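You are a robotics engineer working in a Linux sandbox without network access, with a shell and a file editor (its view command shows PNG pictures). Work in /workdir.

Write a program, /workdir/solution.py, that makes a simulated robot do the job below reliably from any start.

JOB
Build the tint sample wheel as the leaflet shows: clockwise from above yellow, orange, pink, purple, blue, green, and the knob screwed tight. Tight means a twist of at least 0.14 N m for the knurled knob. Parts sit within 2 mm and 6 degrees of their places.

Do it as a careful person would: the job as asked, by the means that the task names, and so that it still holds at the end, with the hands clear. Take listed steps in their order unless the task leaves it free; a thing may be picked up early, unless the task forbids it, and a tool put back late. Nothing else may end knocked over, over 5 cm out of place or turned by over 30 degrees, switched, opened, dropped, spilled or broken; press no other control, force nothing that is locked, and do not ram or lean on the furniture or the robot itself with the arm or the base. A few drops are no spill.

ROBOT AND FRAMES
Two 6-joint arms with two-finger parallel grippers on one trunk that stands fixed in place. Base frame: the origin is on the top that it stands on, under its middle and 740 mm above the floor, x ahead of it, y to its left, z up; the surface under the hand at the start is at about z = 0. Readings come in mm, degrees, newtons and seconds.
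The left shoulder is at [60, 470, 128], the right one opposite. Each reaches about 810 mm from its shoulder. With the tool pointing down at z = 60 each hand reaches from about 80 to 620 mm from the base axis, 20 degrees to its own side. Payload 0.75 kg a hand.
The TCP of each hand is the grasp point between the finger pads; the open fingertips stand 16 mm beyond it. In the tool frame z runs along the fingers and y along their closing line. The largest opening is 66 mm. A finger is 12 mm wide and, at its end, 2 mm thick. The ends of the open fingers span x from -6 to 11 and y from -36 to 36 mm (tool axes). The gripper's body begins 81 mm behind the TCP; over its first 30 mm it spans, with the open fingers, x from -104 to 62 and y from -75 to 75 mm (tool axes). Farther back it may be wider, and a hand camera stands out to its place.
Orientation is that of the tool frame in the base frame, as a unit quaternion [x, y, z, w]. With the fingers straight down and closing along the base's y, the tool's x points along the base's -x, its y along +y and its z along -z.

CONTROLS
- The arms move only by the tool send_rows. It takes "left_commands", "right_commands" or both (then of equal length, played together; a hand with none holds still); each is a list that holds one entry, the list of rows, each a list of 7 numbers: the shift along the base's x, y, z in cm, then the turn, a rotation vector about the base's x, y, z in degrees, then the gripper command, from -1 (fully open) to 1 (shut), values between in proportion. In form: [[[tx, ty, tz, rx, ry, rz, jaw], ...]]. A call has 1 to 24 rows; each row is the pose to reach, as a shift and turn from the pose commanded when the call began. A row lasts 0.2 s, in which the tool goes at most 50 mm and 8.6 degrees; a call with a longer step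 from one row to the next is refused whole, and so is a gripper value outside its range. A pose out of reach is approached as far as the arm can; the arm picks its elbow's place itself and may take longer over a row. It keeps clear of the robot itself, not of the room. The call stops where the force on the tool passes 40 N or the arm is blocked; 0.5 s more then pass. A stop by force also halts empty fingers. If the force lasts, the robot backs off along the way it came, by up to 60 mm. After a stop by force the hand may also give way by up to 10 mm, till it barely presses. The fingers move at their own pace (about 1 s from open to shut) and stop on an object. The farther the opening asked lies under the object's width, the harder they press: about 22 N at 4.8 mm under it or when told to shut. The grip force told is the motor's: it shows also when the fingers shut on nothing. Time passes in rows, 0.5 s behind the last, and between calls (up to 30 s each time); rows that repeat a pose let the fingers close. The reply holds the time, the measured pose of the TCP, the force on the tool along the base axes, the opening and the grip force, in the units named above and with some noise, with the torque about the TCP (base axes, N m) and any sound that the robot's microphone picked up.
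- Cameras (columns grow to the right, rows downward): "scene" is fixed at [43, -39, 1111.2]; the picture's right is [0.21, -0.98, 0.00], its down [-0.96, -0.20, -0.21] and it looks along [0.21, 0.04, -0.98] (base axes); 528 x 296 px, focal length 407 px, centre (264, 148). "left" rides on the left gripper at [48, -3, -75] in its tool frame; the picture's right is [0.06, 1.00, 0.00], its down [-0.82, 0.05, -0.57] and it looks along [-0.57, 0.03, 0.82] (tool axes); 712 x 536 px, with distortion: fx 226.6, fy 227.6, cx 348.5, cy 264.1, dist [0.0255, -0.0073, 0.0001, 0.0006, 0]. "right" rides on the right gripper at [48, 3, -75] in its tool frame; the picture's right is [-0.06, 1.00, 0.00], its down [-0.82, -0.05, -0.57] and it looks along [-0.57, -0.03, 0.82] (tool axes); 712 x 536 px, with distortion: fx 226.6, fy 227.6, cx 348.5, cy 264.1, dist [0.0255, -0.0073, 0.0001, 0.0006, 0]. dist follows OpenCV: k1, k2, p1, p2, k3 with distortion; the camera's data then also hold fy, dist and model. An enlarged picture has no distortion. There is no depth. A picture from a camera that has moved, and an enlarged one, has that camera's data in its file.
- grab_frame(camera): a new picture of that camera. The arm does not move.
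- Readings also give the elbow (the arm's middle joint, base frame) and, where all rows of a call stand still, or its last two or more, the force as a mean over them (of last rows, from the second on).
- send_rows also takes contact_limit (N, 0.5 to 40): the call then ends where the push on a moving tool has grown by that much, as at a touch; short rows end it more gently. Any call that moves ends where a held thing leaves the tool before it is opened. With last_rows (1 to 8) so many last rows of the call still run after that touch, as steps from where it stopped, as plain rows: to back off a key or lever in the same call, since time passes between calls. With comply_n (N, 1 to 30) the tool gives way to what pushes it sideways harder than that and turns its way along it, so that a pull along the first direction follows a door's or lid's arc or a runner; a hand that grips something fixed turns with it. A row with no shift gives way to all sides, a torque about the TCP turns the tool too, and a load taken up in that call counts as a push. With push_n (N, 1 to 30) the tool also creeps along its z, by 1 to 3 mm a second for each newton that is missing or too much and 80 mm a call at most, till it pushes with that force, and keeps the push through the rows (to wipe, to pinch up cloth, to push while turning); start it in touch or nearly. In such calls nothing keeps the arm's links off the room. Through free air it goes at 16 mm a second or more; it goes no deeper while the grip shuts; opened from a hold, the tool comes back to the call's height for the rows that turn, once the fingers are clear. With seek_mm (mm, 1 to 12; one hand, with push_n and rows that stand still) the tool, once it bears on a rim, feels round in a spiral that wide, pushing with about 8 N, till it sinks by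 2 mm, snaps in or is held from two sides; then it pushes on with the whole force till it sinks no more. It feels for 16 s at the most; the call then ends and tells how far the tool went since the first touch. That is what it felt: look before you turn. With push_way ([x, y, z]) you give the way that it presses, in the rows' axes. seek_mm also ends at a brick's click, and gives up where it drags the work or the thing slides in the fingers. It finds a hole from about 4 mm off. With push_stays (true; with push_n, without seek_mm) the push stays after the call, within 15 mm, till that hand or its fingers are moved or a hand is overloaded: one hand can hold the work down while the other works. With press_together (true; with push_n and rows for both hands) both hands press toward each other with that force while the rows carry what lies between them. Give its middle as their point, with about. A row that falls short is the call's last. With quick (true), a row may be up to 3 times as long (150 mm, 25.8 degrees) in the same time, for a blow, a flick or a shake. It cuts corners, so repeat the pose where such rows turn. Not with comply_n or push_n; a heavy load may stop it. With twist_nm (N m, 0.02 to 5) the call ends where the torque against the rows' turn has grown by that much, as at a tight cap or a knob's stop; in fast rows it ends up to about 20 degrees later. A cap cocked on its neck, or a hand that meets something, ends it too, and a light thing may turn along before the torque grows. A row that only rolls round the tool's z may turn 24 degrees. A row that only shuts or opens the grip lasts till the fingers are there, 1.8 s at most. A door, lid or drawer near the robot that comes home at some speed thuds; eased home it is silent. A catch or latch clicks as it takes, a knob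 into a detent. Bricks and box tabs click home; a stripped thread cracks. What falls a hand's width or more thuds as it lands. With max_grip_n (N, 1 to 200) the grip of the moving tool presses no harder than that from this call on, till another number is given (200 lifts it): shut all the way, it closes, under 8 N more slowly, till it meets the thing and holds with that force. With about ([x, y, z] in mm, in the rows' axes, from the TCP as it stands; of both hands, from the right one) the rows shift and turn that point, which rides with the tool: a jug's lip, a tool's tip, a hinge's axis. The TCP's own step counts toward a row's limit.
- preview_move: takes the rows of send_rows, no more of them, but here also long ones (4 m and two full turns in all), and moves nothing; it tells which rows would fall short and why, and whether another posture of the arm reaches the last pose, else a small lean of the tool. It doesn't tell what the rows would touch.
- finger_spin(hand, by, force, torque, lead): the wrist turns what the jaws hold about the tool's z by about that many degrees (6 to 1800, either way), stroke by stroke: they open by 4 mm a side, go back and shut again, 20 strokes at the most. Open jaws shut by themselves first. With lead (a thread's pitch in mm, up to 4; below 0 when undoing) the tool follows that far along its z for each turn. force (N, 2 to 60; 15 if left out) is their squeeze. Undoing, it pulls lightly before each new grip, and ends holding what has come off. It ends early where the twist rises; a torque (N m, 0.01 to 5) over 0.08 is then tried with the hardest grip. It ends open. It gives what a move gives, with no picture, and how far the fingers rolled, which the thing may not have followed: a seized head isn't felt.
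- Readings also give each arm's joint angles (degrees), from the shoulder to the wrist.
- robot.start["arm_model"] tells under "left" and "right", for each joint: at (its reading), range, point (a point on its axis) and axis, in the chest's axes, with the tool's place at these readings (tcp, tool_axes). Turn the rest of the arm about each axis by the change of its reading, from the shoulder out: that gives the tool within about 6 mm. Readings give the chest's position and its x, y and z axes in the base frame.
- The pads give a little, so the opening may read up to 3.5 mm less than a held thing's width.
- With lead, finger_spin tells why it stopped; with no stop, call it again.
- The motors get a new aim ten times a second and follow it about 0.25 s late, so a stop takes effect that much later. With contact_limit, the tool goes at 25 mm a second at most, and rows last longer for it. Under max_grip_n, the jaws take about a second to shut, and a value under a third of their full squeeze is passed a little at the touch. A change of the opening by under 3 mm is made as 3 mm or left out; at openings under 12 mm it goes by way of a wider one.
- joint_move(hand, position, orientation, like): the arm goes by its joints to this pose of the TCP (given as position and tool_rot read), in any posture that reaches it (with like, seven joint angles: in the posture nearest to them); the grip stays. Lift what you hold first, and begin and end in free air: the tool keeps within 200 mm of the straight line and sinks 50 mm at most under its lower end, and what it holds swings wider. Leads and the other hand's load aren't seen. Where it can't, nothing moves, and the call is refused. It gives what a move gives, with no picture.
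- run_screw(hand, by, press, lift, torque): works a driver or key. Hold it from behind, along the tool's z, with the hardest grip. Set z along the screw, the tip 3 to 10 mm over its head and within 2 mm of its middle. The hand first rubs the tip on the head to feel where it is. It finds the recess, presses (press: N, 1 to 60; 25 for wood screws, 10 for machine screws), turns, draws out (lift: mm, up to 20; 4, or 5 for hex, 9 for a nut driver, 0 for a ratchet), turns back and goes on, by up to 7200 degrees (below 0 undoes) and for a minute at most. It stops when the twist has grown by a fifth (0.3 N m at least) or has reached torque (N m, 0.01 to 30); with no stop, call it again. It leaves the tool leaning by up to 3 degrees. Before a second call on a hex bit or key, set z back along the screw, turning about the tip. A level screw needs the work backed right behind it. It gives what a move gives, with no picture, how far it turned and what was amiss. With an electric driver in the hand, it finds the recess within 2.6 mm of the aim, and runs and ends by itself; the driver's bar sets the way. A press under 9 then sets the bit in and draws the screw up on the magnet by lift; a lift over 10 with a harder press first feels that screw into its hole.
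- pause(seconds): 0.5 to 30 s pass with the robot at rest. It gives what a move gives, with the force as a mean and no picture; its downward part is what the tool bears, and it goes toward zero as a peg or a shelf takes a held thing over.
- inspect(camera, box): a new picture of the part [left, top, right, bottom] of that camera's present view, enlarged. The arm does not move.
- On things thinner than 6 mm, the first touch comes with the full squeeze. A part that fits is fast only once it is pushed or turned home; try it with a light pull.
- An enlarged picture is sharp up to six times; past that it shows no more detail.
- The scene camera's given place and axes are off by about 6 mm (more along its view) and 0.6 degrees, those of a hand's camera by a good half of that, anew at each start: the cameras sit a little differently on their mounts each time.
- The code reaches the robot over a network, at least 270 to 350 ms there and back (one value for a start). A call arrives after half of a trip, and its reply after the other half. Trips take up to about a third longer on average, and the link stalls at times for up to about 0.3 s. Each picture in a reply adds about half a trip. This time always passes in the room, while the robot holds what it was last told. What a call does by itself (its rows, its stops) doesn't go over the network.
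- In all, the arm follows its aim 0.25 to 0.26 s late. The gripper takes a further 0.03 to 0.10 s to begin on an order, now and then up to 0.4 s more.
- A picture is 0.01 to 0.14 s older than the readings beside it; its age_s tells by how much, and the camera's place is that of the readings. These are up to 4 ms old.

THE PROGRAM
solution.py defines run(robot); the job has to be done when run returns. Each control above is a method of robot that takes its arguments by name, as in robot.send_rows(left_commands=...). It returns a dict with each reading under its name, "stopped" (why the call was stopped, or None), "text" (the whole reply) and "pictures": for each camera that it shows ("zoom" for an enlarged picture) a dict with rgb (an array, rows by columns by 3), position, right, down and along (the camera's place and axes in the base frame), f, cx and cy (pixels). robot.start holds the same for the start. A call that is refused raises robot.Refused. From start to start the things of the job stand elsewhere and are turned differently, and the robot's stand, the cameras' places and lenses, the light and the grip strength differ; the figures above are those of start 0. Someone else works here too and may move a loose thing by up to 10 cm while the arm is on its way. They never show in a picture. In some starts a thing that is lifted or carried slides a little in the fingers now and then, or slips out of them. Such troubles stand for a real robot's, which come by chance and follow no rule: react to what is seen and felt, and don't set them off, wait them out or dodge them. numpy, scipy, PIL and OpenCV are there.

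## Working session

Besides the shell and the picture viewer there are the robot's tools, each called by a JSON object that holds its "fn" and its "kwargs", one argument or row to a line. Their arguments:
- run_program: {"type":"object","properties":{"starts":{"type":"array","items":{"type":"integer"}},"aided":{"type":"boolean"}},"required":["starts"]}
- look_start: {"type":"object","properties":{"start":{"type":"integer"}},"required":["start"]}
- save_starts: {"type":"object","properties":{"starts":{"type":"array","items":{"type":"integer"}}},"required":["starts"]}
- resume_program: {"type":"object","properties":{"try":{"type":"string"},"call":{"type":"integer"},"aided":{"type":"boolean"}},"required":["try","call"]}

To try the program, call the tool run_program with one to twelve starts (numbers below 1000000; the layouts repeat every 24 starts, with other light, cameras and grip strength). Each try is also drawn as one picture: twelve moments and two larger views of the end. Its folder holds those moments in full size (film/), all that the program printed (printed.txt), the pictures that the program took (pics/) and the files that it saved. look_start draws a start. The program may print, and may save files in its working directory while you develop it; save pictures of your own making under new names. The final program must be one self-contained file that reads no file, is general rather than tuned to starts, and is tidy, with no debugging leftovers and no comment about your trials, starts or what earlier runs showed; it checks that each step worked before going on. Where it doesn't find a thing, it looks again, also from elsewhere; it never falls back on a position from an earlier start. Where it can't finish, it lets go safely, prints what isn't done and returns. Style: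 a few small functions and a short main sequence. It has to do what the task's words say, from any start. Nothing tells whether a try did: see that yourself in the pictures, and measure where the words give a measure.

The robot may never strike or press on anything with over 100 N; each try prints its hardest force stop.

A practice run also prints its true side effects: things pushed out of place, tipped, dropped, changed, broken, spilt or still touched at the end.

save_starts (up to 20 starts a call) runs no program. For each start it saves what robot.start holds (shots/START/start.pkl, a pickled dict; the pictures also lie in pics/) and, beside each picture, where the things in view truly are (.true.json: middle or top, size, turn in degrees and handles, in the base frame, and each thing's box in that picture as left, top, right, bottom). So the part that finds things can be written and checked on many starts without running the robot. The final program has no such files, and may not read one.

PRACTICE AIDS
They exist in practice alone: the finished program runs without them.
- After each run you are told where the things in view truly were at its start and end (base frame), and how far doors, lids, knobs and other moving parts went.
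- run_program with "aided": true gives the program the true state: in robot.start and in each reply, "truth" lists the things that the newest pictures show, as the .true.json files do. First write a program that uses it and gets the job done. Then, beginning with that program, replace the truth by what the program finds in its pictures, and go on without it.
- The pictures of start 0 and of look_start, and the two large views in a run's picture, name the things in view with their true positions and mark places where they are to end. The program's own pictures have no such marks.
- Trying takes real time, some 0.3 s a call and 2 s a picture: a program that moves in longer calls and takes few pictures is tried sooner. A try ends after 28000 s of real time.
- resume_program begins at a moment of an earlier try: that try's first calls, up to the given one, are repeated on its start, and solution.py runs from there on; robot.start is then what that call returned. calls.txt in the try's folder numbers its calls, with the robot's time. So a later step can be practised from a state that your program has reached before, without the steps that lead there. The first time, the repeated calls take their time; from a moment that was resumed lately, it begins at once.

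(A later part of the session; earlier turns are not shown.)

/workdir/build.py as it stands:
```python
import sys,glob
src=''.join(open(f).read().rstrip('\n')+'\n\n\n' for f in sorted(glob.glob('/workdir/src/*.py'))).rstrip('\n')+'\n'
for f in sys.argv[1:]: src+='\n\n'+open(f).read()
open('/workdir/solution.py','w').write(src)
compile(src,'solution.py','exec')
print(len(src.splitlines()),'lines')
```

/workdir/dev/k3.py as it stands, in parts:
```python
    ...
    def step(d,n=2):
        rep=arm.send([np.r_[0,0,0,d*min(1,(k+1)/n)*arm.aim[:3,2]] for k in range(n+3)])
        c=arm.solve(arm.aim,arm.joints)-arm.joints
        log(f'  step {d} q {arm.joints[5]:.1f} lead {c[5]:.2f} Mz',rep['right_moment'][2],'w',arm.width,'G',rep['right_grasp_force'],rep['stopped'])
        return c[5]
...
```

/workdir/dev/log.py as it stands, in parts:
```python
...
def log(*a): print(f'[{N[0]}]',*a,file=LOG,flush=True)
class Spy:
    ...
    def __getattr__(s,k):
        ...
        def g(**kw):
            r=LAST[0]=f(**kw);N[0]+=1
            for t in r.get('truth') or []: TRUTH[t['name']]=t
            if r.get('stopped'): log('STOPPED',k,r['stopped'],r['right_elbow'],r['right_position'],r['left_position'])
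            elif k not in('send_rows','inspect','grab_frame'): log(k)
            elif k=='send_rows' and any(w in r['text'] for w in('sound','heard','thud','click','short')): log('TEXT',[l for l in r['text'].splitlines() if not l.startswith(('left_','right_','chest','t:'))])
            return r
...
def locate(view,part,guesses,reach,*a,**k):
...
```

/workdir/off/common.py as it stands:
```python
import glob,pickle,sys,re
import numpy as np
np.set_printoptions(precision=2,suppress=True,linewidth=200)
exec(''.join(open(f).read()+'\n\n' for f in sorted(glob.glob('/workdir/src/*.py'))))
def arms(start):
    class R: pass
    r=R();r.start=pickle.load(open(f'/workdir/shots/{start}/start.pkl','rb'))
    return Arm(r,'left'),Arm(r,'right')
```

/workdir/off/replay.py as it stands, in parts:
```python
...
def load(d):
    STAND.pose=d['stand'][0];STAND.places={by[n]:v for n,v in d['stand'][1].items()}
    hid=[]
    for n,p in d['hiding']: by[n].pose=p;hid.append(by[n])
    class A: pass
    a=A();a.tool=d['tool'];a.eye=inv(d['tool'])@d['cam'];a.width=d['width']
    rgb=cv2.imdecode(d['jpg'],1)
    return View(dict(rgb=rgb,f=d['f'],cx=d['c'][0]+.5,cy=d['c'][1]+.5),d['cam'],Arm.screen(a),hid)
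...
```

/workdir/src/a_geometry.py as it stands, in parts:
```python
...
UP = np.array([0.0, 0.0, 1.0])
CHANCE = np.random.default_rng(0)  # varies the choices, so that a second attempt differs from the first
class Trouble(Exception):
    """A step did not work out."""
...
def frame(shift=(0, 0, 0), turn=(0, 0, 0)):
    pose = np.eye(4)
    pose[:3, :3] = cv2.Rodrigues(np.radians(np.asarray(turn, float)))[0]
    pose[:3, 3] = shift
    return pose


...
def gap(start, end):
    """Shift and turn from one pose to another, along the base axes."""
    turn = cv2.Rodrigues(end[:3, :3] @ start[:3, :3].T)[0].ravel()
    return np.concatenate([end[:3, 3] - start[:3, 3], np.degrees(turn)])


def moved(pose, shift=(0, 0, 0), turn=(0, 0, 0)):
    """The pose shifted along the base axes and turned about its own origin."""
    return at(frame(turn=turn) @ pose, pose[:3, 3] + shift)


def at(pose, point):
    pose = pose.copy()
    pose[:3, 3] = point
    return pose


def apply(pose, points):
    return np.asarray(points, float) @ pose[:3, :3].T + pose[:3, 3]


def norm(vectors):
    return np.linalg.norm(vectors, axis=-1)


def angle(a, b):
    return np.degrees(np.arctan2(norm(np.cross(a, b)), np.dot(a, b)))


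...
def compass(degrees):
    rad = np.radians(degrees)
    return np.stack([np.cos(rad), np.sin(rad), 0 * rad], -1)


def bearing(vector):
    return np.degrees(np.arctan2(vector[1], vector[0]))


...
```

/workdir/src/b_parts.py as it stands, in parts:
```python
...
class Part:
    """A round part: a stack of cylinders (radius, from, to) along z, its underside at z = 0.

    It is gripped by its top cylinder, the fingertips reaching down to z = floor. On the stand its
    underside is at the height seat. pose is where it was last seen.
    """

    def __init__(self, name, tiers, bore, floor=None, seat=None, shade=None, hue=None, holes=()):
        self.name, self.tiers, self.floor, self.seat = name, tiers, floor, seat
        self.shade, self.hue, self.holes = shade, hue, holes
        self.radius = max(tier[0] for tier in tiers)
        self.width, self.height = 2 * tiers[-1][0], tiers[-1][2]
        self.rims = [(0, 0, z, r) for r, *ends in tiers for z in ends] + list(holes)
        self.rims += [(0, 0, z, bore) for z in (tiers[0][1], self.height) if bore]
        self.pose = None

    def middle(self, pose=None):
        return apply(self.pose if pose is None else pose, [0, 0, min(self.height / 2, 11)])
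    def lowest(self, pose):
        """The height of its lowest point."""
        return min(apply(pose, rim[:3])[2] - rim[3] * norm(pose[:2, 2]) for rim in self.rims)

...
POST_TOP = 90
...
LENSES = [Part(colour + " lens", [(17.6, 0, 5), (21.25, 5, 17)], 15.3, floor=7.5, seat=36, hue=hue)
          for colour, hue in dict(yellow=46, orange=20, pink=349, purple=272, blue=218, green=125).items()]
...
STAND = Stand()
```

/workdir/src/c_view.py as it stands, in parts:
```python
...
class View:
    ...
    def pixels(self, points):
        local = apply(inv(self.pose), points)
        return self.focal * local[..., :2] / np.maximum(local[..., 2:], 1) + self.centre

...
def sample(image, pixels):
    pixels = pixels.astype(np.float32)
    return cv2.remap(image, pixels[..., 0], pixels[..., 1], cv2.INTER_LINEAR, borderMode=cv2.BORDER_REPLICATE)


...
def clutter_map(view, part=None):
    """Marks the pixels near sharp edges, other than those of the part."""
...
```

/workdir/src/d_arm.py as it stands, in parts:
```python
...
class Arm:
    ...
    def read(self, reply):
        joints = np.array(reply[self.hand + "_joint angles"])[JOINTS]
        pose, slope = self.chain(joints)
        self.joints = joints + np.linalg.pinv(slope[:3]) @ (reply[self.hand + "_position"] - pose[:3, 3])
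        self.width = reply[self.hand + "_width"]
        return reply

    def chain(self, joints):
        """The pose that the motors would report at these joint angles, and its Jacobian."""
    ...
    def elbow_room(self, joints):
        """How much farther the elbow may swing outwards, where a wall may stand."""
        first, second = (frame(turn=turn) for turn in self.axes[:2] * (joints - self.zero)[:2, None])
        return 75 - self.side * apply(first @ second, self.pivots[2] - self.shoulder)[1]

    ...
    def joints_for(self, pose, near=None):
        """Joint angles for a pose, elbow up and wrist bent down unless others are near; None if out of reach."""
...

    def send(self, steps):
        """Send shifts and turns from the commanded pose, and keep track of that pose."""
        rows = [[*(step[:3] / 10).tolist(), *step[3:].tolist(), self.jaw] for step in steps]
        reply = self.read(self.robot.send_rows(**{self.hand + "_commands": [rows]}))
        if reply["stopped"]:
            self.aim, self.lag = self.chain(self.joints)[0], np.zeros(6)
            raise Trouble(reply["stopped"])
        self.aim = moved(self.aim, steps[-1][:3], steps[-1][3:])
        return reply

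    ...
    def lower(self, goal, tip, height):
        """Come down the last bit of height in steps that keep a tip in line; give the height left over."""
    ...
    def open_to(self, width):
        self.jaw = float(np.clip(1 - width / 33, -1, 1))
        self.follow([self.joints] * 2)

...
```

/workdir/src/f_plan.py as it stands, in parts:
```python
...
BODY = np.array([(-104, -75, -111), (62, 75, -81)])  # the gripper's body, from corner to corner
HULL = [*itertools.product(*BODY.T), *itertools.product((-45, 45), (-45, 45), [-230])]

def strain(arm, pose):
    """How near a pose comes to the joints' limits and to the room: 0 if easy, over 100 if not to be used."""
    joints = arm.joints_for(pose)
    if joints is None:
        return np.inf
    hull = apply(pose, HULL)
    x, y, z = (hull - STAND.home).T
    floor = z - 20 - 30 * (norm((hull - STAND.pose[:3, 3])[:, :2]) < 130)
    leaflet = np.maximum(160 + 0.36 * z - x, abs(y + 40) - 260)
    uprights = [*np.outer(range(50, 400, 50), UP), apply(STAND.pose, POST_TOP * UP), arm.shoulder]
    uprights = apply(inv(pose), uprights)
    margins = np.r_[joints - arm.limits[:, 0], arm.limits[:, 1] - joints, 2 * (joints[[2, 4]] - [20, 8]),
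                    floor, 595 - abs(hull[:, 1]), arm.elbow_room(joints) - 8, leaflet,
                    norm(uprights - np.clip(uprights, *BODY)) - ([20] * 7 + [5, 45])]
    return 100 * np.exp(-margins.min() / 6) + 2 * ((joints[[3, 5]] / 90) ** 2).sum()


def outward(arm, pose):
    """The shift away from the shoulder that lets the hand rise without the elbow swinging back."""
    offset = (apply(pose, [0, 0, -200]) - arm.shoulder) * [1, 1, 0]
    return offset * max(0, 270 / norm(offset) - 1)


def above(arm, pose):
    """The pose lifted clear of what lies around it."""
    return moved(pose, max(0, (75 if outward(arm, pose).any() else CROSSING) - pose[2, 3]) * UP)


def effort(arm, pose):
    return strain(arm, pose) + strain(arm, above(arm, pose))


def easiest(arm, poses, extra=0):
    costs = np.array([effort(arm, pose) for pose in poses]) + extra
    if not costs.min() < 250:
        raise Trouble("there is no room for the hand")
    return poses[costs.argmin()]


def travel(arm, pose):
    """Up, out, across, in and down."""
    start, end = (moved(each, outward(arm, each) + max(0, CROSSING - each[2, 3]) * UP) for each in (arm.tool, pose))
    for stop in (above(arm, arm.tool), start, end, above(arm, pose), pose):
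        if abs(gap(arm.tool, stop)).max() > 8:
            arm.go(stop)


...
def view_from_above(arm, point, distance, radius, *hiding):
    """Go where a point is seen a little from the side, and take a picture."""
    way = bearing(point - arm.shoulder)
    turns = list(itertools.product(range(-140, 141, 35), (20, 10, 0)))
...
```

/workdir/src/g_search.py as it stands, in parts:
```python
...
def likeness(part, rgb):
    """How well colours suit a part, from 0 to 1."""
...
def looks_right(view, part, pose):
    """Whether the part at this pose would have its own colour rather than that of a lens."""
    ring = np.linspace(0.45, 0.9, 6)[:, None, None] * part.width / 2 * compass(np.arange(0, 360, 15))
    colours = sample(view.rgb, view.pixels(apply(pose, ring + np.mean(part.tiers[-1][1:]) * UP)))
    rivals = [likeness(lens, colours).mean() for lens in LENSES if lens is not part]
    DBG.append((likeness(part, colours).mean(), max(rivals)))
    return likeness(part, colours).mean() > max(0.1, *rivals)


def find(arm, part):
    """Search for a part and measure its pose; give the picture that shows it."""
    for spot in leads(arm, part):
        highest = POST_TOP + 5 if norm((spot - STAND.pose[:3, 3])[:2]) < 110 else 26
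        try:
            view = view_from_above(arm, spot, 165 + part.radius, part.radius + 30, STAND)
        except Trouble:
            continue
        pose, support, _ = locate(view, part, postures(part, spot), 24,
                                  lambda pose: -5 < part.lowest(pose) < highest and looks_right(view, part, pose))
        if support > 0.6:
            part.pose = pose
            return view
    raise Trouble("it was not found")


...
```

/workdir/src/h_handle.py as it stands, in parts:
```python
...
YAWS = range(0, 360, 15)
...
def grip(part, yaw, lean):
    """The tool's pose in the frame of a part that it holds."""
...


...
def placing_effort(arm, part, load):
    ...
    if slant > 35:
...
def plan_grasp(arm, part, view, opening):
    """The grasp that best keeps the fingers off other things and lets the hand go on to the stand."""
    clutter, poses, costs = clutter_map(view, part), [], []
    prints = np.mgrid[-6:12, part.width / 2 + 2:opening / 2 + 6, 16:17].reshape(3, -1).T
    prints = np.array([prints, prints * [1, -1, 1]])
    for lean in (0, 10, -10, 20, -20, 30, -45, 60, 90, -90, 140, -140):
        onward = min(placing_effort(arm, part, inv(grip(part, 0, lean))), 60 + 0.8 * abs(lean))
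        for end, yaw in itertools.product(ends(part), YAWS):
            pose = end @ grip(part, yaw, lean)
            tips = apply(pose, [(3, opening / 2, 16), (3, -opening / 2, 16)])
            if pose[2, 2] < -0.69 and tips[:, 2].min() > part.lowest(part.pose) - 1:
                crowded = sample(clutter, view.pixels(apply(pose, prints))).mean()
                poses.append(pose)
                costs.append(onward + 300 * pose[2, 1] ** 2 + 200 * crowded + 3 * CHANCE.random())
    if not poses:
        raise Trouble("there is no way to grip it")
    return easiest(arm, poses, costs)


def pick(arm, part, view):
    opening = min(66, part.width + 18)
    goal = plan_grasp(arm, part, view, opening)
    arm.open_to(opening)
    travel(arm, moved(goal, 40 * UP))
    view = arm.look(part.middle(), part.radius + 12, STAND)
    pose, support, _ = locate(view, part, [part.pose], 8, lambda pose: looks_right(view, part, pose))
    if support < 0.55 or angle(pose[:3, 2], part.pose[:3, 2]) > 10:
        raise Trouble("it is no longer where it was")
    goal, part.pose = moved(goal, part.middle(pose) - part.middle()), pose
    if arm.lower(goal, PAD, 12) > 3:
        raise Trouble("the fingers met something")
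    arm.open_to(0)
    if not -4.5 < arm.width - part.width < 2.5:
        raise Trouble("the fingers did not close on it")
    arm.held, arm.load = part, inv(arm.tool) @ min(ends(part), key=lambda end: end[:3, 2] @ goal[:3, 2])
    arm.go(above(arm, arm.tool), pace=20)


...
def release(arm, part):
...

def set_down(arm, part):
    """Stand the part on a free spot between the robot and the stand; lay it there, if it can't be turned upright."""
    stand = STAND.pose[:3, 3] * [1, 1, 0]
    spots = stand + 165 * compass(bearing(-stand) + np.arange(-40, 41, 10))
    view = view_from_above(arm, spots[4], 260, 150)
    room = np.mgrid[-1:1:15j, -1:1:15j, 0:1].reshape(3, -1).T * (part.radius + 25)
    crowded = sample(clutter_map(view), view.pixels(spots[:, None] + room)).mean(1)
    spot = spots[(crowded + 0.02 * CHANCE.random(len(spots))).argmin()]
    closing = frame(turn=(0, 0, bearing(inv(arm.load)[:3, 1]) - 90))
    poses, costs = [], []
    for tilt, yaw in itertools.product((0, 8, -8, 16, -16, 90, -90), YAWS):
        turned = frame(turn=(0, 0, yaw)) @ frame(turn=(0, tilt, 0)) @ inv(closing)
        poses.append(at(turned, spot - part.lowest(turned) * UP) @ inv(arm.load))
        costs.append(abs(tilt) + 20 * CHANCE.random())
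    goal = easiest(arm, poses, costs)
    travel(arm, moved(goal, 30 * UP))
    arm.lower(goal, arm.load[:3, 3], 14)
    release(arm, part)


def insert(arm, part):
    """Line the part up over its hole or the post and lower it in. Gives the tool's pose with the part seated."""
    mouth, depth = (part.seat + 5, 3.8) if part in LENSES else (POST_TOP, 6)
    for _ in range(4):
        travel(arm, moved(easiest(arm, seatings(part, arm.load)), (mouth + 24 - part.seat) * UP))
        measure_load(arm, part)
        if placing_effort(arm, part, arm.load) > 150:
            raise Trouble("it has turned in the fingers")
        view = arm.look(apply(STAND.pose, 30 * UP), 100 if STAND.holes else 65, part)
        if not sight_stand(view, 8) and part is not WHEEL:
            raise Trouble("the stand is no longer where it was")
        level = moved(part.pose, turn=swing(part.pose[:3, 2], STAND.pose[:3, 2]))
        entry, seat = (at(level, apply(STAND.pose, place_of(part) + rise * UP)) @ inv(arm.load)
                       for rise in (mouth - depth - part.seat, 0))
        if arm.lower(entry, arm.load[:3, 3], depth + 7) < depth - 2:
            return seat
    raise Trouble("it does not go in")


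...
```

View /tmp/m.png

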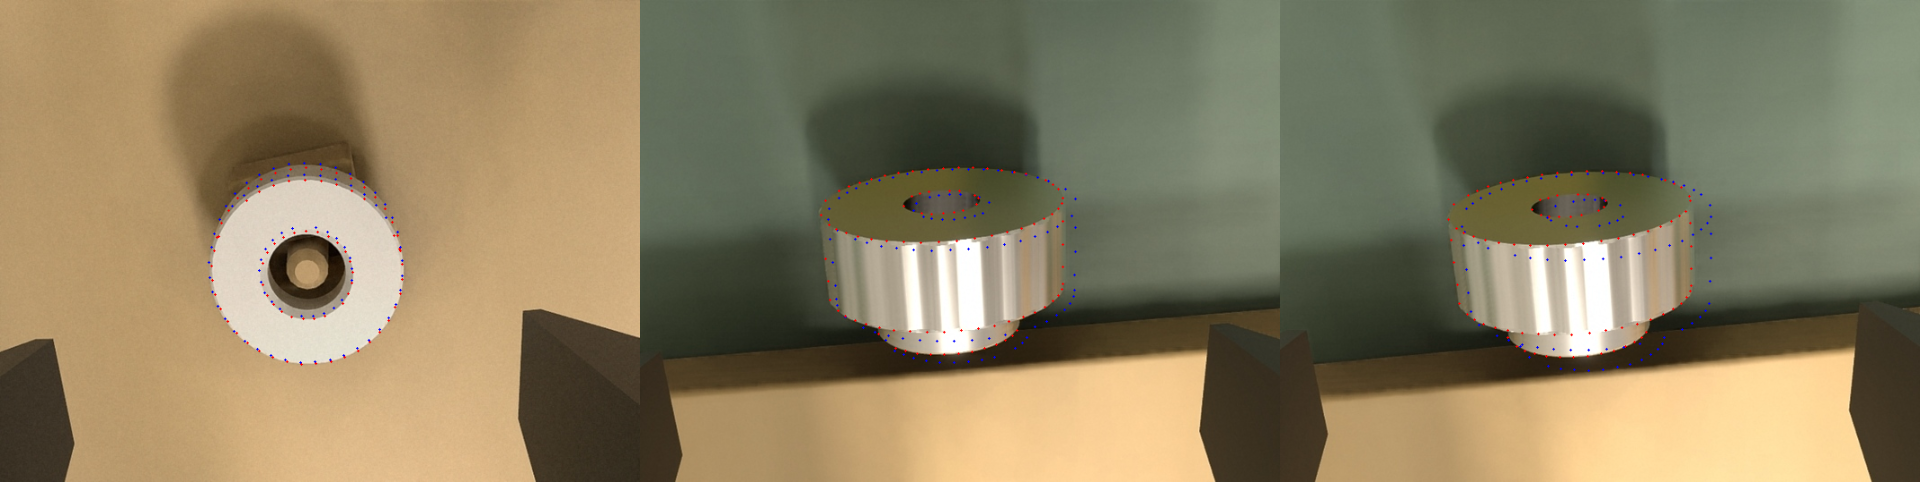

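```bash
cd /workdir; python3 - <<'EOF'
def sub(f,a,b):
    s=open(f).read(); assert s.count(a)==1,(f,a,s.count(a)); open(f,'w').write(s.replace(a,b))
sub('src/g_search.py','''    DBG.append((likeness(part, colours).mean(), max(rivals)))
''','')
sub('src/g_search.py','''        if support > 0.6:
            part.pose = pose''','''        if support > (0.7 if part.radius < 15 else 0.55):
            part.pose = pose''')
sub('src/h_handle.py','''    pose, support, _ = locate(view, part, [part.pose], 8, lambda pose: looks_right(view, part, pose))
    if support < 0.55 or angle(pose[:3, 2], part.pose[:3, 2]) > 10:
''','''    pose, support, _ = locate(view, part, [part.pose], 8, firm=[0.05] * 3 + [3, 3, 0.05])
    if support < 0.55 or norm(part.middle(pose) - part.middle()) > 14:
''')
sub('src/h_handle.py','''                poses.append(pose)
                costs.append(onward + 300 * pose[2, 1] ** 2 + 200 * crowded + 3 * CHANCE.random())
''','''                tried = sum(np.exp(-(norm(gap(old, pose)) / 25) ** 2) for old in part.grasps)
                poses.append(pose)
                costs.append(onward + 300 * pose[2, 1] ** 2 + 200 * crowded + 25 * tried + 3 * CHANCE.random())
''')
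sub('src/h_handle.py','''    arm.open_to(opening)
''','''    part.grasps.append(goal)
    arm.open_to(opening)
''')
sub('src/b_parts.py','''        self.pose = None

    def middle''','''        self.pose, self.grasps = None, []

    def middle''')
sub('src/b_parts.py','''pose is where it was last seen.''','''pose is where it was last seen; grasps are those tried on it.''')
s=open('src/h_handle.py').read()
a=s.index('def set_down'); b=s.index('def insert(')
s=s[:a]+'''def set_down(arm, part):
    """Stand the part on a free spot between the robot and the stand; lay it there, if it can't be turned upright."""
    stand = STAND.pose[:3, 3] * [1, 1, 0]
    spots = stand + 165 * compass(180 - arm.side * np.arange(-10, 51, 10))
    view = view_from_above(arm, spots[3], 260, 140)
    room = np.mgrid[-1:1:15j, -1:1:15j, 0:1].reshape(3, -1).T * (part.radius + 25)
    crowded = sample(clutter_map(view), view.pixels(spots[:, None] + room)).mean(1)
    closing = frame(turn=(0, 0, bearing(inv(arm.load)[:3, 1]) - 90))
    poses, costs = [], []
    for index, tilt, yaw in itertools.product(crowded.argsort()[:3], (0, 8, -8, 16, -16, 90, -90), YAWS):
        turned = frame(turn=(0, 0, yaw)) @ frame(turn=(0, tilt, 0)) @ inv(closing)
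        poses.append(at(turned, spots[index] - part.lowest(turned) * UP) @ inv(arm.load))
        costs.append(abs(tilt) + 300 * (crowded[index] - crowded.min()) + 20 * CHANCE.random())
    goal = easiest(arm, poses, costs)
    travel(arm, moved(goal, 30 * UP))
    if arm.lower(goal, arm.load[:3, 3], 14) > 15:
        raise Trouble("it cannot be set down there")
    release(arm, part)


'''+s[b:]
open('src/h_handle.py','w').write(s)
sub('src/f_plan.py','''    uprights = [*np.outer(range(50, 400, 50), UP), apply(STAND.pose, POST_TOP * UP), arm.shoulder]
    uprights = apply(inv(pose), uprights)
    margins = np.r_[joints - arm.limits[:, 0], arm.limits[:, 1] - joints, 2 * (joints[[2, 4]] - [20, 8]),
                    floor, 595 - abs(hull[:, 1]), arm.elbow_room(joints) - 8, leaflet,
                    norm(uprights - np.clip(uprights, *BODY)) - ([20] * 7 + [5, 45])]
''','''    post = apply(inv(pose) @ STAND.pose, POST_TOP * UP)
    mast = norm(apply(pose, [(0, 0, 0), (-30, 0, -96), (0, 0, -200)])[:, :2]) - [70, 115, 70]
    base = norm(apply(pose, [(0, 23, -48), (0, -23, -48)]) - [*arm.shoulder[:2], 33]) - 168
    margins = np.r_[joints - arm.limits[:, 0], arm.limits[:, 1] - joints, 2 * (joints[[2, 4]] - [20, 8]),
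                    floor, 595 - abs(hull[:, 1]), arm.elbow_room(joints) - 8, leaflet, mast, base,
                    norm(post - np.clip(post, *BODY)) - 5]
''')
sub('src/f_plan.py','''    costs = np.array([effort(arm, pose) for pose in poses]) + extra
    if not costs.min() < 250:
        raise Trouble("there is no room for the hand")
    return poses[costs.argmin()]
''','''    costs = np.array([effort(arm, pose) for pose in poses]) + extra
    for index in costs.argsort()[:30]:
        if costs[index] < 250 and arm.allows(above(arm, poses[index]), poses[index]):
            return poses[index]
    raise Trouble("there is no room for the hand")
''')
sub('src/d_arm.py','''    def send(self, steps):
        """Send shifts and turns from the commanded pose, and keep track of that pose."""
        rows = [[*(step[:3] / 10).tolist(), *step[3:].tolist(), self.jaw] for step in steps]
        reply = self.read(self.robot.send_rows(**{self.hand + "_commands": [rows]}))
''','''    def commands(self, steps):
        return {self.hand + "_commands": [[[*(step[:3] / 10).tolist(), *step[3:].tolist(), self.jaw] for step in steps]]}

    def allows(self, first, second):
        """Ask the robot whether the arm can go from one pose to another without meeting its own body."""
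        path = [*np.linspace(self.joints, self.joints_for(first), 6)[1:], self.joints_for(second)]
        steps = [gap(self.chain(self.joints)[0], self.chain(joints)[0]) for joints in path]
        short_rows = self.robot.preview_move(**self.commands(steps))["text"].split("(")[0]
        return "5" not in short_rows and "6" not in short_rows

    def send(self, steps):
        """Send shifts and turns from the commanded pose, and keep track of that pose."""
        reply = self.read(self.robot.send_rows(**self.commands(steps)))
''')
sub('dev/log.py',"elif k not in('send_rows','inspect','grab_frame'): log(k)","elif k=='preview_move':\n                if 'short' in r['text']: log('PREVIEW',r['text'][:200])\n            elif k not in('send_rows','inspect','grab_frame'): log(k)")
EOF
python3 build.py dev/log.py; cat > off/s1.py <<'EOF'
exec(open('/workdir/off/common.py').read())
left,arm=arms(7)
STAND.home=np.array([309.,-45,0]);STAND.pose=frame(STAND.home)
B=pickle.load(open('/tmp/B.pkl','rb'))
for name in('base','trunk'):
    print(name,np.percentile([strain(arm,p) for n,p,j in B if n==name and j is not None],[0,1,5,25,50]).round())
for xy in[(158,-358),(170,-349),(192,-451),(150,-380),(118,-250),(100,-320),(185,-470),(175,-500),(100,10),(120,-100)]:
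    LENSES[0].pose=frame([*xy,0]);best=[]
    for lean in (0,10,-10,20,-20,30,-30,45,-45):
        best.append(min(effort(arm,LENSES[0].pose@grip(LENSES[0],yaw,lean)) for yaw in YAWS))
    print(xy,np.array(best).round(),[round(min(999,placing_effort(arm,LENSES[0],inv(grip(LENSES[0],0,l))))) for l in (0,10,-10,20,-20,30,-30)])
EOF
python3 off/s1.py
```

```text
1220 lines
base [  3.   8.  39. 213. 635.]
trunk [    3.     9.    30.   654. 10282.]
(158, -358) [3606.  459.  147.  192.   33.  119.    8.   79. 1289.] [1, 1, 5, 2, 7, 3, 9]
(170, -349) [ 302.  109.   13.   59.    3.   51.    3.   40. 1289.] [1, 1, 5, 2, 7, 3, 9]
(192, -451) [10158.  4314.  2027.  1017.   460.   366.   122.   167.  1289.] [1, 1, 5, 2, 7, 3, 9]
(150, -380) [49173.  7525.  3579.  1821.   830.   634.   224.   261.  1290.] [1, 1, 5, 2, 7, 3, 9]
(118, -250) [   0.    4.    0.    7.    0.    9.    4.   16. 1288.] [1, 1, 5, 2, 7, 3, 9]
(100, -320) [51101.   321.    72.   128.     9.    72.     3.    54.  1289.] [1, 1, 5, 2, 7, 3, 9]
(185, -470) [24526. 10532.  5026.  2465.  1169.   796.   316.   330.  1290.] [1, 1, 5, 2, 7, 3, 9]
(175, -500) [64403. 27707. 13492.  6173.  4070.  1808.  2039.   727.  1314.] [1, 1, 5, 2, 7, 3, 9]
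(100, 10) [  13.  278.    2.  827.   12.   40.   91.   30. 1430.] [1, 1, 5, 2, 7, 3, 9]
(120, -100) [   1.    1.    1.    0.    7.    3.    8.   14. 1291.] [1, 1, 5, 2, 7, 3, 9]
```

```bash
cd /workdir; python3 - <<'EOF'
def sub(f,a,b):
    s=open(f).read(); assert s.count(a)==1,(f,a,s.count(a)); open(f,'w').write(s.replace(a,b))
s=open('src/f_plan.py').read()
a=s.index('def strain'); b=s.index('def outward(')
s=s[:a]+'''def room_around(arm, pose):
    """The distances of the hand from the table, the stand, the side walls and the leaflet."""
    hull = apply(pose, HULL)
    x, y, z = (hull - STAND.home).T
    post = apply(inv(pose) @ STAND.pose, POST_TOP * UP)
    return np.r_[z - 20 - 30 * (norm((hull - STAND.pose[:3, 3])[:, :2]) < 130), 595 - abs(hull[:, 1]),
                 np.maximum(160 + 0.36 * z - x, abs(y + 40) - 260), norm(post - np.clip(post, *BODY)) - 5]


def crowding(arm, joints):
    """How far the hand comes into the zones round the camera's mast and the arm's own base."""
    pose = arm.chain(joints)[0]
    mast = [80, 125, 80] - norm(apply(pose, [(0, 0, 0), (-30, 0, -96), (0, 0, -200)])[:, :2])
    base = 180 - norm(apply(pose, [(0, 23, -48), (0, -23, -48)]) - [*arm.shoulder[:2], 33])
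    return max(0, *mast, *base)


def strain(arm, pose):
    """How near a pose comes to the joints' limits and to the room: 0 if easy, over 100 if hardly to be used."""
    joints = arm.joints_for(pose)
    if joints is None:
        return np.inf
    margins = np.r_[joints - arm.limits[:, 0], arm.limits[:, 1] - joints, 2 * (joints[[2, 4]] - [20, 8]),
                    arm.elbow_room(joints) - 8, room_around(arm, pose)]
    return 100 * np.exp(-margins.min() / 6) + 2 * crowding(arm, joints) + 2 * ((joints[[3, 5]] / 90) ** 2).sum()


'''+s[b:]
s=s.replace('def room_around(arm, pose)','def room_around(pose)').replace('room_around(arm, pose)','room_around(pose)')
open('src/f_plan.py','w').write(s)
sub('src/f_plan.py','costs.argsort()[:30]','costs.argsort()[:80]')
EOF
python3 build.py dev/log.py; python3 off/s1.py
```

```text
1229 lines
base [ 0.  2. 18. 40. 80.]
trunk [ 0.  2. 10. 52. 86.]
(158, -358) [2866.  111.   37.   85.   10.   76.    3.   74. 1289.] [1, 1, 5, 2, 7, 3, 9]
(170, -349) [ 260.   52.    2.   45.    0.   42.    3.   40. 1289.] [1, 1, 5, 2, 7, 3, 9]
(192, -451) [ 121.  158.   81.  141.   47.  135.   29.  141. 1295.] [1, 1, 5, 2, 7, 3, 9]
(150, -380) [28213.   260.   174.   168.    61.   160.    36.   164.  1303.] [1, 1, 5, 2, 7, 3, 9]
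(118, -250) [   0.    4.    0.    7.    0.    9.    4.   16. 1288.] [1, 1, 5, 2, 7, 3, 9]
(100, -320) [50649.   170.    46.    67.     0.    58.     3.    57.  1289.] [1, 1, 5, 2, 7, 3, 9]
(185, -470) [ 142.  185.  102.  176.   69.  168.   42.  173. 1307.] [1, 1, 5, 2, 7, 3, 9]
(175, -500) [ 186.  233.  148.  253.  117.  202.   89.  198. 1338.] [1, 1, 5, 2, 7, 3, 9]
(100, 10) [   1.   51.    2.   80.   12.    8.   93.   29. 1345.] [1, 1, 5, 2, 7, 3, 9]
(120, -100) [   0.    0.    0.    0.    3.    3.    7.   14. 1290.] [1, 1, 5, 2, 7, 3, 9]
```

{"fn": "run_program", "kwargs": {
  "starts": [3,7,30,32,29,35]
}}

```text
start 3: the program ran to its end; ended at 1426 s after 870 calls; force stops 0; side effects: none; picture: runs/027_start3/film.png
truly, at the start (base frame, mm): spacer sleeve middle [125.0, 107.0, 11.0], turned 23.0 degrees; lens wheel middle [312.0, 198.0, 27.0], turned -103.0 degrees; yellow sample lens middle [280.0, -339.0, 21.0], turned -36.0 degrees; orange sample lens middle [201.0, -433.0, 21.0], turned 158.0 degrees; pink sample lens middle [289.0, -403.0, 21.0], turned -90.0 degrees; purple sample lens middle [187.0, -341.0, 21.0], turned -44.0 degrees; blue sample lens middle [266.0, -192.0, 17.0], turned 29.0 degrees; green sample lens middle [128.0, -264.0, 9.0], turned 139.0 degrees; keeper disc middle [401.0, -209.0, 20.0], turned -33.0 degrees; nylon washer middle [379.0, -350.0, 22.0], turned -90.0 degrees; knurled knob middle [383.0, -465.0, 14.0], turned -2.0 degrees; right tint wheel parts board middle [309.0, -325.0, 12.0], turned -90.0 degrees; left tint wheel parts board middle [290.0, 185.0, 12.0], turned -103.0 degrees; red tape gun middle [223.0, 829.0, 29.0], turned 10.0 degrees
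truly, at the end (base frame, mm): lens wheel middle [309.0, -45.0, 45.0], turned -135.0 degrees; yellow sample lens middle [371.0, -29.0, 45.0], turned -67.0 degrees; orange sample lens middle [353.0, -90.0, 45.0], turned -109.0 degrees; pink sample lens middle [292.0, -106.0, 45.0], turned -111.0 degrees; purple sample lens middle [247.0, -62.0, 45.0], turned -13.0 degrees; blue sample lens middle [264.0, 0.0, 45.0], turned 6.0 degrees; green sample lens middle [326.0, 17.0, 45.0], turned 140.0 degrees; keeper disc middle [309.0, -45.0, 62.0], turned 17.0 degrees; nylon washer middle [309.0, -45.0, 72.0], turned -21.0 degrees; knurled knob middle [309.0, -44.0, 83.0], turned -149.0 degrees; right tint wheel parts board middle [307.0, -328.0, 12.0], turned -90.0 degrees; left tint wheel parts board middle [290.0, 186.0, 12.0], turned -103.0 degrees
green lens: it is no longer where it was
calls 870 cpu 115

start 7: the program ran to its end; ended at 1182 s after 699 calls; force stops 0; side effects: none; picture: runs/027_start7/film.png
truly, at the start (base frame, mm): spacer sleeve middle [152.0, 168.0, 12.0], turned 89.0 degrees; lens wheel middle [316.0, 372.0, 21.0], turned 56.0 degrees; yellow sample lens middle [295.0, -394.0, 21.0], turned -71.0 degrees; orange sample lens middle [118.0, -250.0, 9.0], turned 127.0 degrees; pink sample lens middle [439.0, -431.0, 15.0], turned -172.0 degrees; purple sample lens middle [158.0, -358.0, 9.0], turned 164.0 degrees; blue sample lens middle [290.0, -232.0, 21.0], turned -89.0 degrees; green sample lens middle [222.0, -228.0, 21.0], turned 114.0 degrees; keeper disc middle [393.0, -190.0, 20.0], turned 139.0 degrees; nylon washer middle [382.0, -334.0, 22.0], turned -89.0 degrees; knurled knob middle [421.0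, -308.0, 20.0], turned -13.0 degrees; right tint wheel parts board middle [311.0, -310.0, 12.0], turned -89.0 degrees; left tint wheel parts board middle [304.0, 254.0, 12.0], turned -88.0 degrees; wheel foot middle [309.0, -45.0, 45.0], turned -90.0 degrees
truly, at the end (base frame, mm): lens wheel middle [309.0, -46.0, 45.0], turned 29.0 degrees; yellow sample lens middle [372.0, -47.0, 45.0], turned -82.0 degrees; orange sample lens middle [340.0, -101.0, 45.0], turned 29.0 degrees; pink sample lens middle [277.0, -101.0, 45.0], turned -80.0 degrees; purple sample lens middle [245.0, -45.0, 45.0], turned -116.0 degrees; blue sample lens middle [278.0, 10.0, 45.0], turned -111.0 degrees; green sample lens middle [341.0, 9.0, 45.0], turned 91.0 degrees; keeper disc middle [309.0, -46.0, 62.0], turned 112.0 degrees; nylon washer middle [309.0, -46.0, 72.0], turned -23.0 degrees; knurled knob middle [309.0, -46.0, 83.0], turned -39.0 degrees; right tint wheel parts board middle [311.0, -310.0, 12.0], turned -89.0 degrees; left tint wheel parts board middle [304.0, 254.0, 12.0], turned -88.0 degrees
calls 699 cpu 89

start 30: the program ran to its end; ended at 1415 s after 852 calls; force stops 0; side effects: none; picture: runs/027_start30/film.png
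truly, at the start (base frame, mm): spacer sleeve middle [229.0, 103.0, 12.0], turned -87.0 degrees; lens wheel middle [386.0, 333.0, 21.0], turned 52.0 degrees; yellow sample lens middle [354.0, -368.0, 21.0], turned -141.0 degrees; orange sample lens middle [192.0, -210.0, 9.0], turned -120.0 degrees; pink sample lens middle [308.0, -460.0, 16.0], turned -82.0 degrees; purple sample lens middle [199.0, -447.0, 9.0], turned -150.0 degrees; blue sample lens middle [407.0, -462.0, 15.0], turned 129.0 degrees; green sample lens middle [211.0, -305.0, 9.0], turned 81.0 degrees; keeper disc middle [429.0, -257.0, 20.0], turned -90.0 degrees; nylon washer middle [429.0, -350.0, 22.0], turned -90.0 degrees; knurled knob middle [473.0, -360.0, 20.0], turned -9.0 degrees; right tint wheel parts board middle [359.0, -325.0, 12.0], turned -90.0 degrees; left tint wheel parts board middle [381.0, 215.0, 12.0], turned -90.0 degrees; red tape gun middle [273.0, 829.0, 29.0], turned 10.0 degrees
truly, at the end (base frame, mm): lens wheel middle [359.0, -46.0, 45.0], turned 8.0 degrees; yellow sample lens middle [419.0, -71.0, 45.0], turned -156.0 degrees; orange sample lens middle [368.0, -109.0, 45.0], turned -172.0 degrees; pink sample lens middle [308.0, -85.0, 45.0], turned -28.0 degrees; purple sample lens middle [300.0, -21.0, 45.0], turned -1.0 degrees; blue sample lens middle [351.0, 18.0, 45.0], turned -92.0 degrees; green sample lens middle [410.0, -7.0, 45.0], turned 10.0 degrees; keeper disc middle [359.0, -46.0, 62.0], turned -52.0 degrees; nylon washer middle [359.0, -46.0, 72.0], turned -114.0 degrees; knurled knob middle [359.0, -46.0, 83.0], turned -47.0 degrees; right tint wheel parts board middle [359.0, -326.0, 12.0], turned -90.0 degrees; left tint wheel parts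 board middle [381.0, 215.0, 12.0], turned -90.0 degrees
pink lens: it is no longer where it was
green lens: the fingers met something
calls 852 cpu 119

start 32: the program ran to its end; ended at 1233 s after 749 calls; force stops 0; side effects: none; picture: runs/027_start32/film.png
truly, at the start (base frame, mm): spacer sleeve middle [249.0, 264.0, 23.0], turned 53.0 degrees; lens wheel middle [381.0, 280.0, 27.0], turned -101.0 degrees; yellow sample lens middle [299.0, -316.0, 21.0], turned 12.0 degrees; orange sample lens middle [267.0, -247.0, 21.0], turned -90.0 degrees; pink sample lens middle [378.0, -343.0, 21.0], turned 79.0 degrees; purple sample lens middle [186.0, -279.0, 9.0], turned 108.0 degrees; blue sample lens middle [346.0, -192.0, 17.0], turned 178.0 degrees; green sample lens middle [170.0, -349.0, 9.0], turned -33.0 degrees; keeper disc middle [429.0, -257.0, 20.0], turned -90.0 degrees; nylon washer middle [429.0, -350.0, 22.0], turned -90.0 degrees; knurled knob middle [475.0, -426.0, 20.0], turned -167.0 degrees; wheel foot middle [359.0, -45.0, 45.0], turned -90.0 degrees; right tint wheel parts board middle [359.0, -325.0, 12.0], turned -90.0 degrees; left tint wheel parts board middle [360.0, 266.0, 12.0], turned -101.0 degrees; tint wheel leaflet middle [628.0, -61.0, 133.0], turned -91.0 degrees
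truly, at the end (base frame, mm): spacer sleeve middle [359.0, -49.0, 25.0], turned 17.0 degrees; lens wheel middle [359.0, -48.0, 45.0], turned -126.0 degrees; yellow sample lens middle [417.0, -22.0, 45.0], turned 4.0 degrees; orange sample lens middle [411.0, -85.0, 45.0], turned -40.0 degrees; pink sample lens middle [352.0, -112.0, 45.0], turned 42.0 degrees; purple sample lens middle [301.0, -74.0, 45.0], turned 165.0 degrees; blue sample lens middle [307.0, -10.0, 45.0], turned 141.0 degrees; green sample lens middle [367.0, 15.0, 45.0], turned 102.0 degrees; keeper disc middle [359.0, -48.0, 62.0], turned -59.0 degrees; nylon washer middle [359.0, -49.0, 72.0], turned -115.0 degrees; knurled knob middle [359.0, -48.0, 83.0], turned 179.0 degrees; right tint wheel parts board middle [358.0, -325.0, 12.0], turned -90.0 degrees; left tint wheel parts board middle [359.0, 267.0, 12.0], turned -101.0 degrees
calls 749 cpu 81

start 29: the program ran to its end; ended at 1280 s after 768 calls; force stops 0; side effects: none; picture: runs/027_start29/film.png
truly, at the start (base frame, mm): spacer sleeve middle [222.0, 186.0, 12.0], turned 89.0 degrees; lens wheel middle [400.0, 237.0, 27.0], turned -90.0 degrees; yellow sample lens middle [339.0, -325.0, 21.0], turned -90.0 degrees; orange sample lens middle [244.0, -188.0, 15.0], turned 176.0 degrees; pink sample lens middle [454.0, -467.0, 14.0], turned -111.0 degrees; purple sample lens middle [188.0, -425.0, 9.0], turned -26.0 degrees; blue sample lens middle [333.0, -207.0, 21.0], turned 52.0 degrees; green sample lens middle [206.0, -300.0, 9.0], turned -169.0 degrees; keeper disc middle [429.0, -257.0, 20.0], turned -90.0 degrees; nylon washer middle [429.0, -350.0, 22.0], turned -90.0 degrees; knurled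 knob middle [402.0, -395.0, 20.0], turned 48.0 degrees; right tint wheel parts board middle [359.0, -325.0, 12.0], turned -90.0 degrees; left tint wheel parts board middle [383.0, 219.0, 12.0], turned -90.0 degrees; red tape gun middle [273.0, 829.0, 29.0], turned 10.0 degrees
truly, at the end (base frame, mm): lens wheel middle [358.0, -45.0, 45.0], turned -121.0 degrees; yellow sample lens middle [413.0, -78.0, 45.0], turned -89.0 degrees; orange sample lens middle [356.0, -109.0, 45.0], turned 139.0 degrees; pink sample lens middle [302.0, -75.0, 45.0], turned -125.0 degrees; purple sample lens middle [303.0, -11.0, 45.0], turned 100.0 degrees; blue sample lens middle [359.0, 19.0, 45.0], turned 40.0 degrees; green sample lens middle [414.0, -14.0, 45.0], turned 89.0 degrees; keeper disc middle [358.0, -45.0, 62.0], turned -32.0 degrees; nylon washer middle [358.0, -45.0, 72.0], turned -120.0 degrees; knurled knob middle [358.0, -45.0, 83.0], turned 91.0 degrees; right tint wheel parts board middle [358.0, -326.0, 12.0], turned -90.0 degrees; left tint wheel parts board middle [380.0, 221.0, 12.0], turned -89.0 degrees
calls 768 cpu 90

start 35: the program ran to its end; ended at 1069 s after 645 calls; force stops 0; side effects: none; picture: runs/027_start35/film.png
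truly, at the start (base frame, mm): spacer sleeve middle [185.0, 193.0, 16.0], turned -80.0 degrees; lens wheel middle [339.0, 251.0, 27.0], turned -85.0 degrees; yellow sample lens middle [443.0, -353.0, 17.0], turned 175.0 degrees; orange sample lens middle [151.0, -332.0, 9.0], turned 29.0 degrees; pink sample lens middle [326.0, -437.0, 21.0], turned 176.0 degrees; purple sample lens middle [231.0, -459.0, 16.0], turned -132.0 degrees; blue sample lens middle [276.0, -360.0, 21.0], turned -57.0 degrees; green sample lens middle [196.0, -215.0, 21.0], turned 77.0 degrees; keeper disc middle [379.0, -257.0, 20.0], turned -90.0 degrees; nylon washer middle [379.0, -350.0, 22.0], turned -90.0 degrees; knurled knob middle [428.0, -443.0, 20.0], turned 176.0 degrees; left tint wheel parts board middle [322.0, 232.0, 12.0], turned -85.0 degrees; right tint wheel parts board middle [309.0, -325.0, 12.0], turned -90.0 degrees; red tape gun middle [223.0, 829.0, 29.0], turned 10.0 degrees
truly, at the end (base frame, mm): lens wheel middle [309.0, -45.0, 45.0], turned -104.0 degrees; yellow sample lens middle [371.0, -60.0, 45.0], turned -124.0 degrees; orange sample lens middle [327.0, -106.0, 45.0], turned -25.0 degrees; pink sample lens middle [265.0, -91.0, 45.0], turned -129.0 degrees; purple sample lens middle [246.0, -30.0, 45.0], turned 172.0 degrees; blue sample lens middle [291.0, 16.0, 45.0], turned 1.0 degrees; green sample lens middle [353.0, 1.0, 45.0], turned 110.0 degrees; keeper disc middle [310.0, -45.0, 62.0], turned -111.0 degrees; nylon washer middle [309.0, -45.0, 72.0], turned -48.0 degrees; knurled knob middle [310.0, -45.0, 83.0], turned 178.0 degrees; right tint wheel parts board middle [308.0, -325.0, 12.0], turned -90.0 degrees; left tint wheel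 parts board middle [320.0, 234.0, 12.0], turned -85.0 degrees
calls 645 cpu 78
```

```bash
cd /workdir; ls; ls runs | tail -20; wc -l src/*.py dev/*.py
```

```text
build.py
dev
mont.py
off
pics
runs
shots
solution.py
src
start0
023_start0
023_start1
023_start2
023_start4
023_start5
023_start6
024_start5
025_start10
025_start11
025_start3
025_start7
025_start8
025_start9
026_start7
027_start29
027_start3
027_start30
027_start32
027_start35
027_start7
   79 src/a_geometry.py
  107 src/b_parts.py
  129 src/c_view.py
  231 src/d_arm.py
   53 src/e_calibrate.py
   76 src/f_plan.py
  133 src/g_search.py
  176 src/h_handle.py
   68 src/h_knob.py
   60 src/i_main.py
   53 dev/base0.py
   12 dev/close.py
   12 dev/data.py
    9 dev/e1.py
   36 dev/e2.py
   20 dev/e3.py
   33 dev/e4.py
   58 dev/e5.py
   31 dev/e6.py
   27 dev/fit0.py
   39 dev/k1.py
   49 dev/k2.py
   37 dev/k3.py
   31 dev/k4.py
  101 dev/log.py
   26 dev/p1.py
    3 dev/peek.py
   17 dev/resume.py
   13 dev/vis_test.py
   48 dev/wheelposes.py
 1767 total
```

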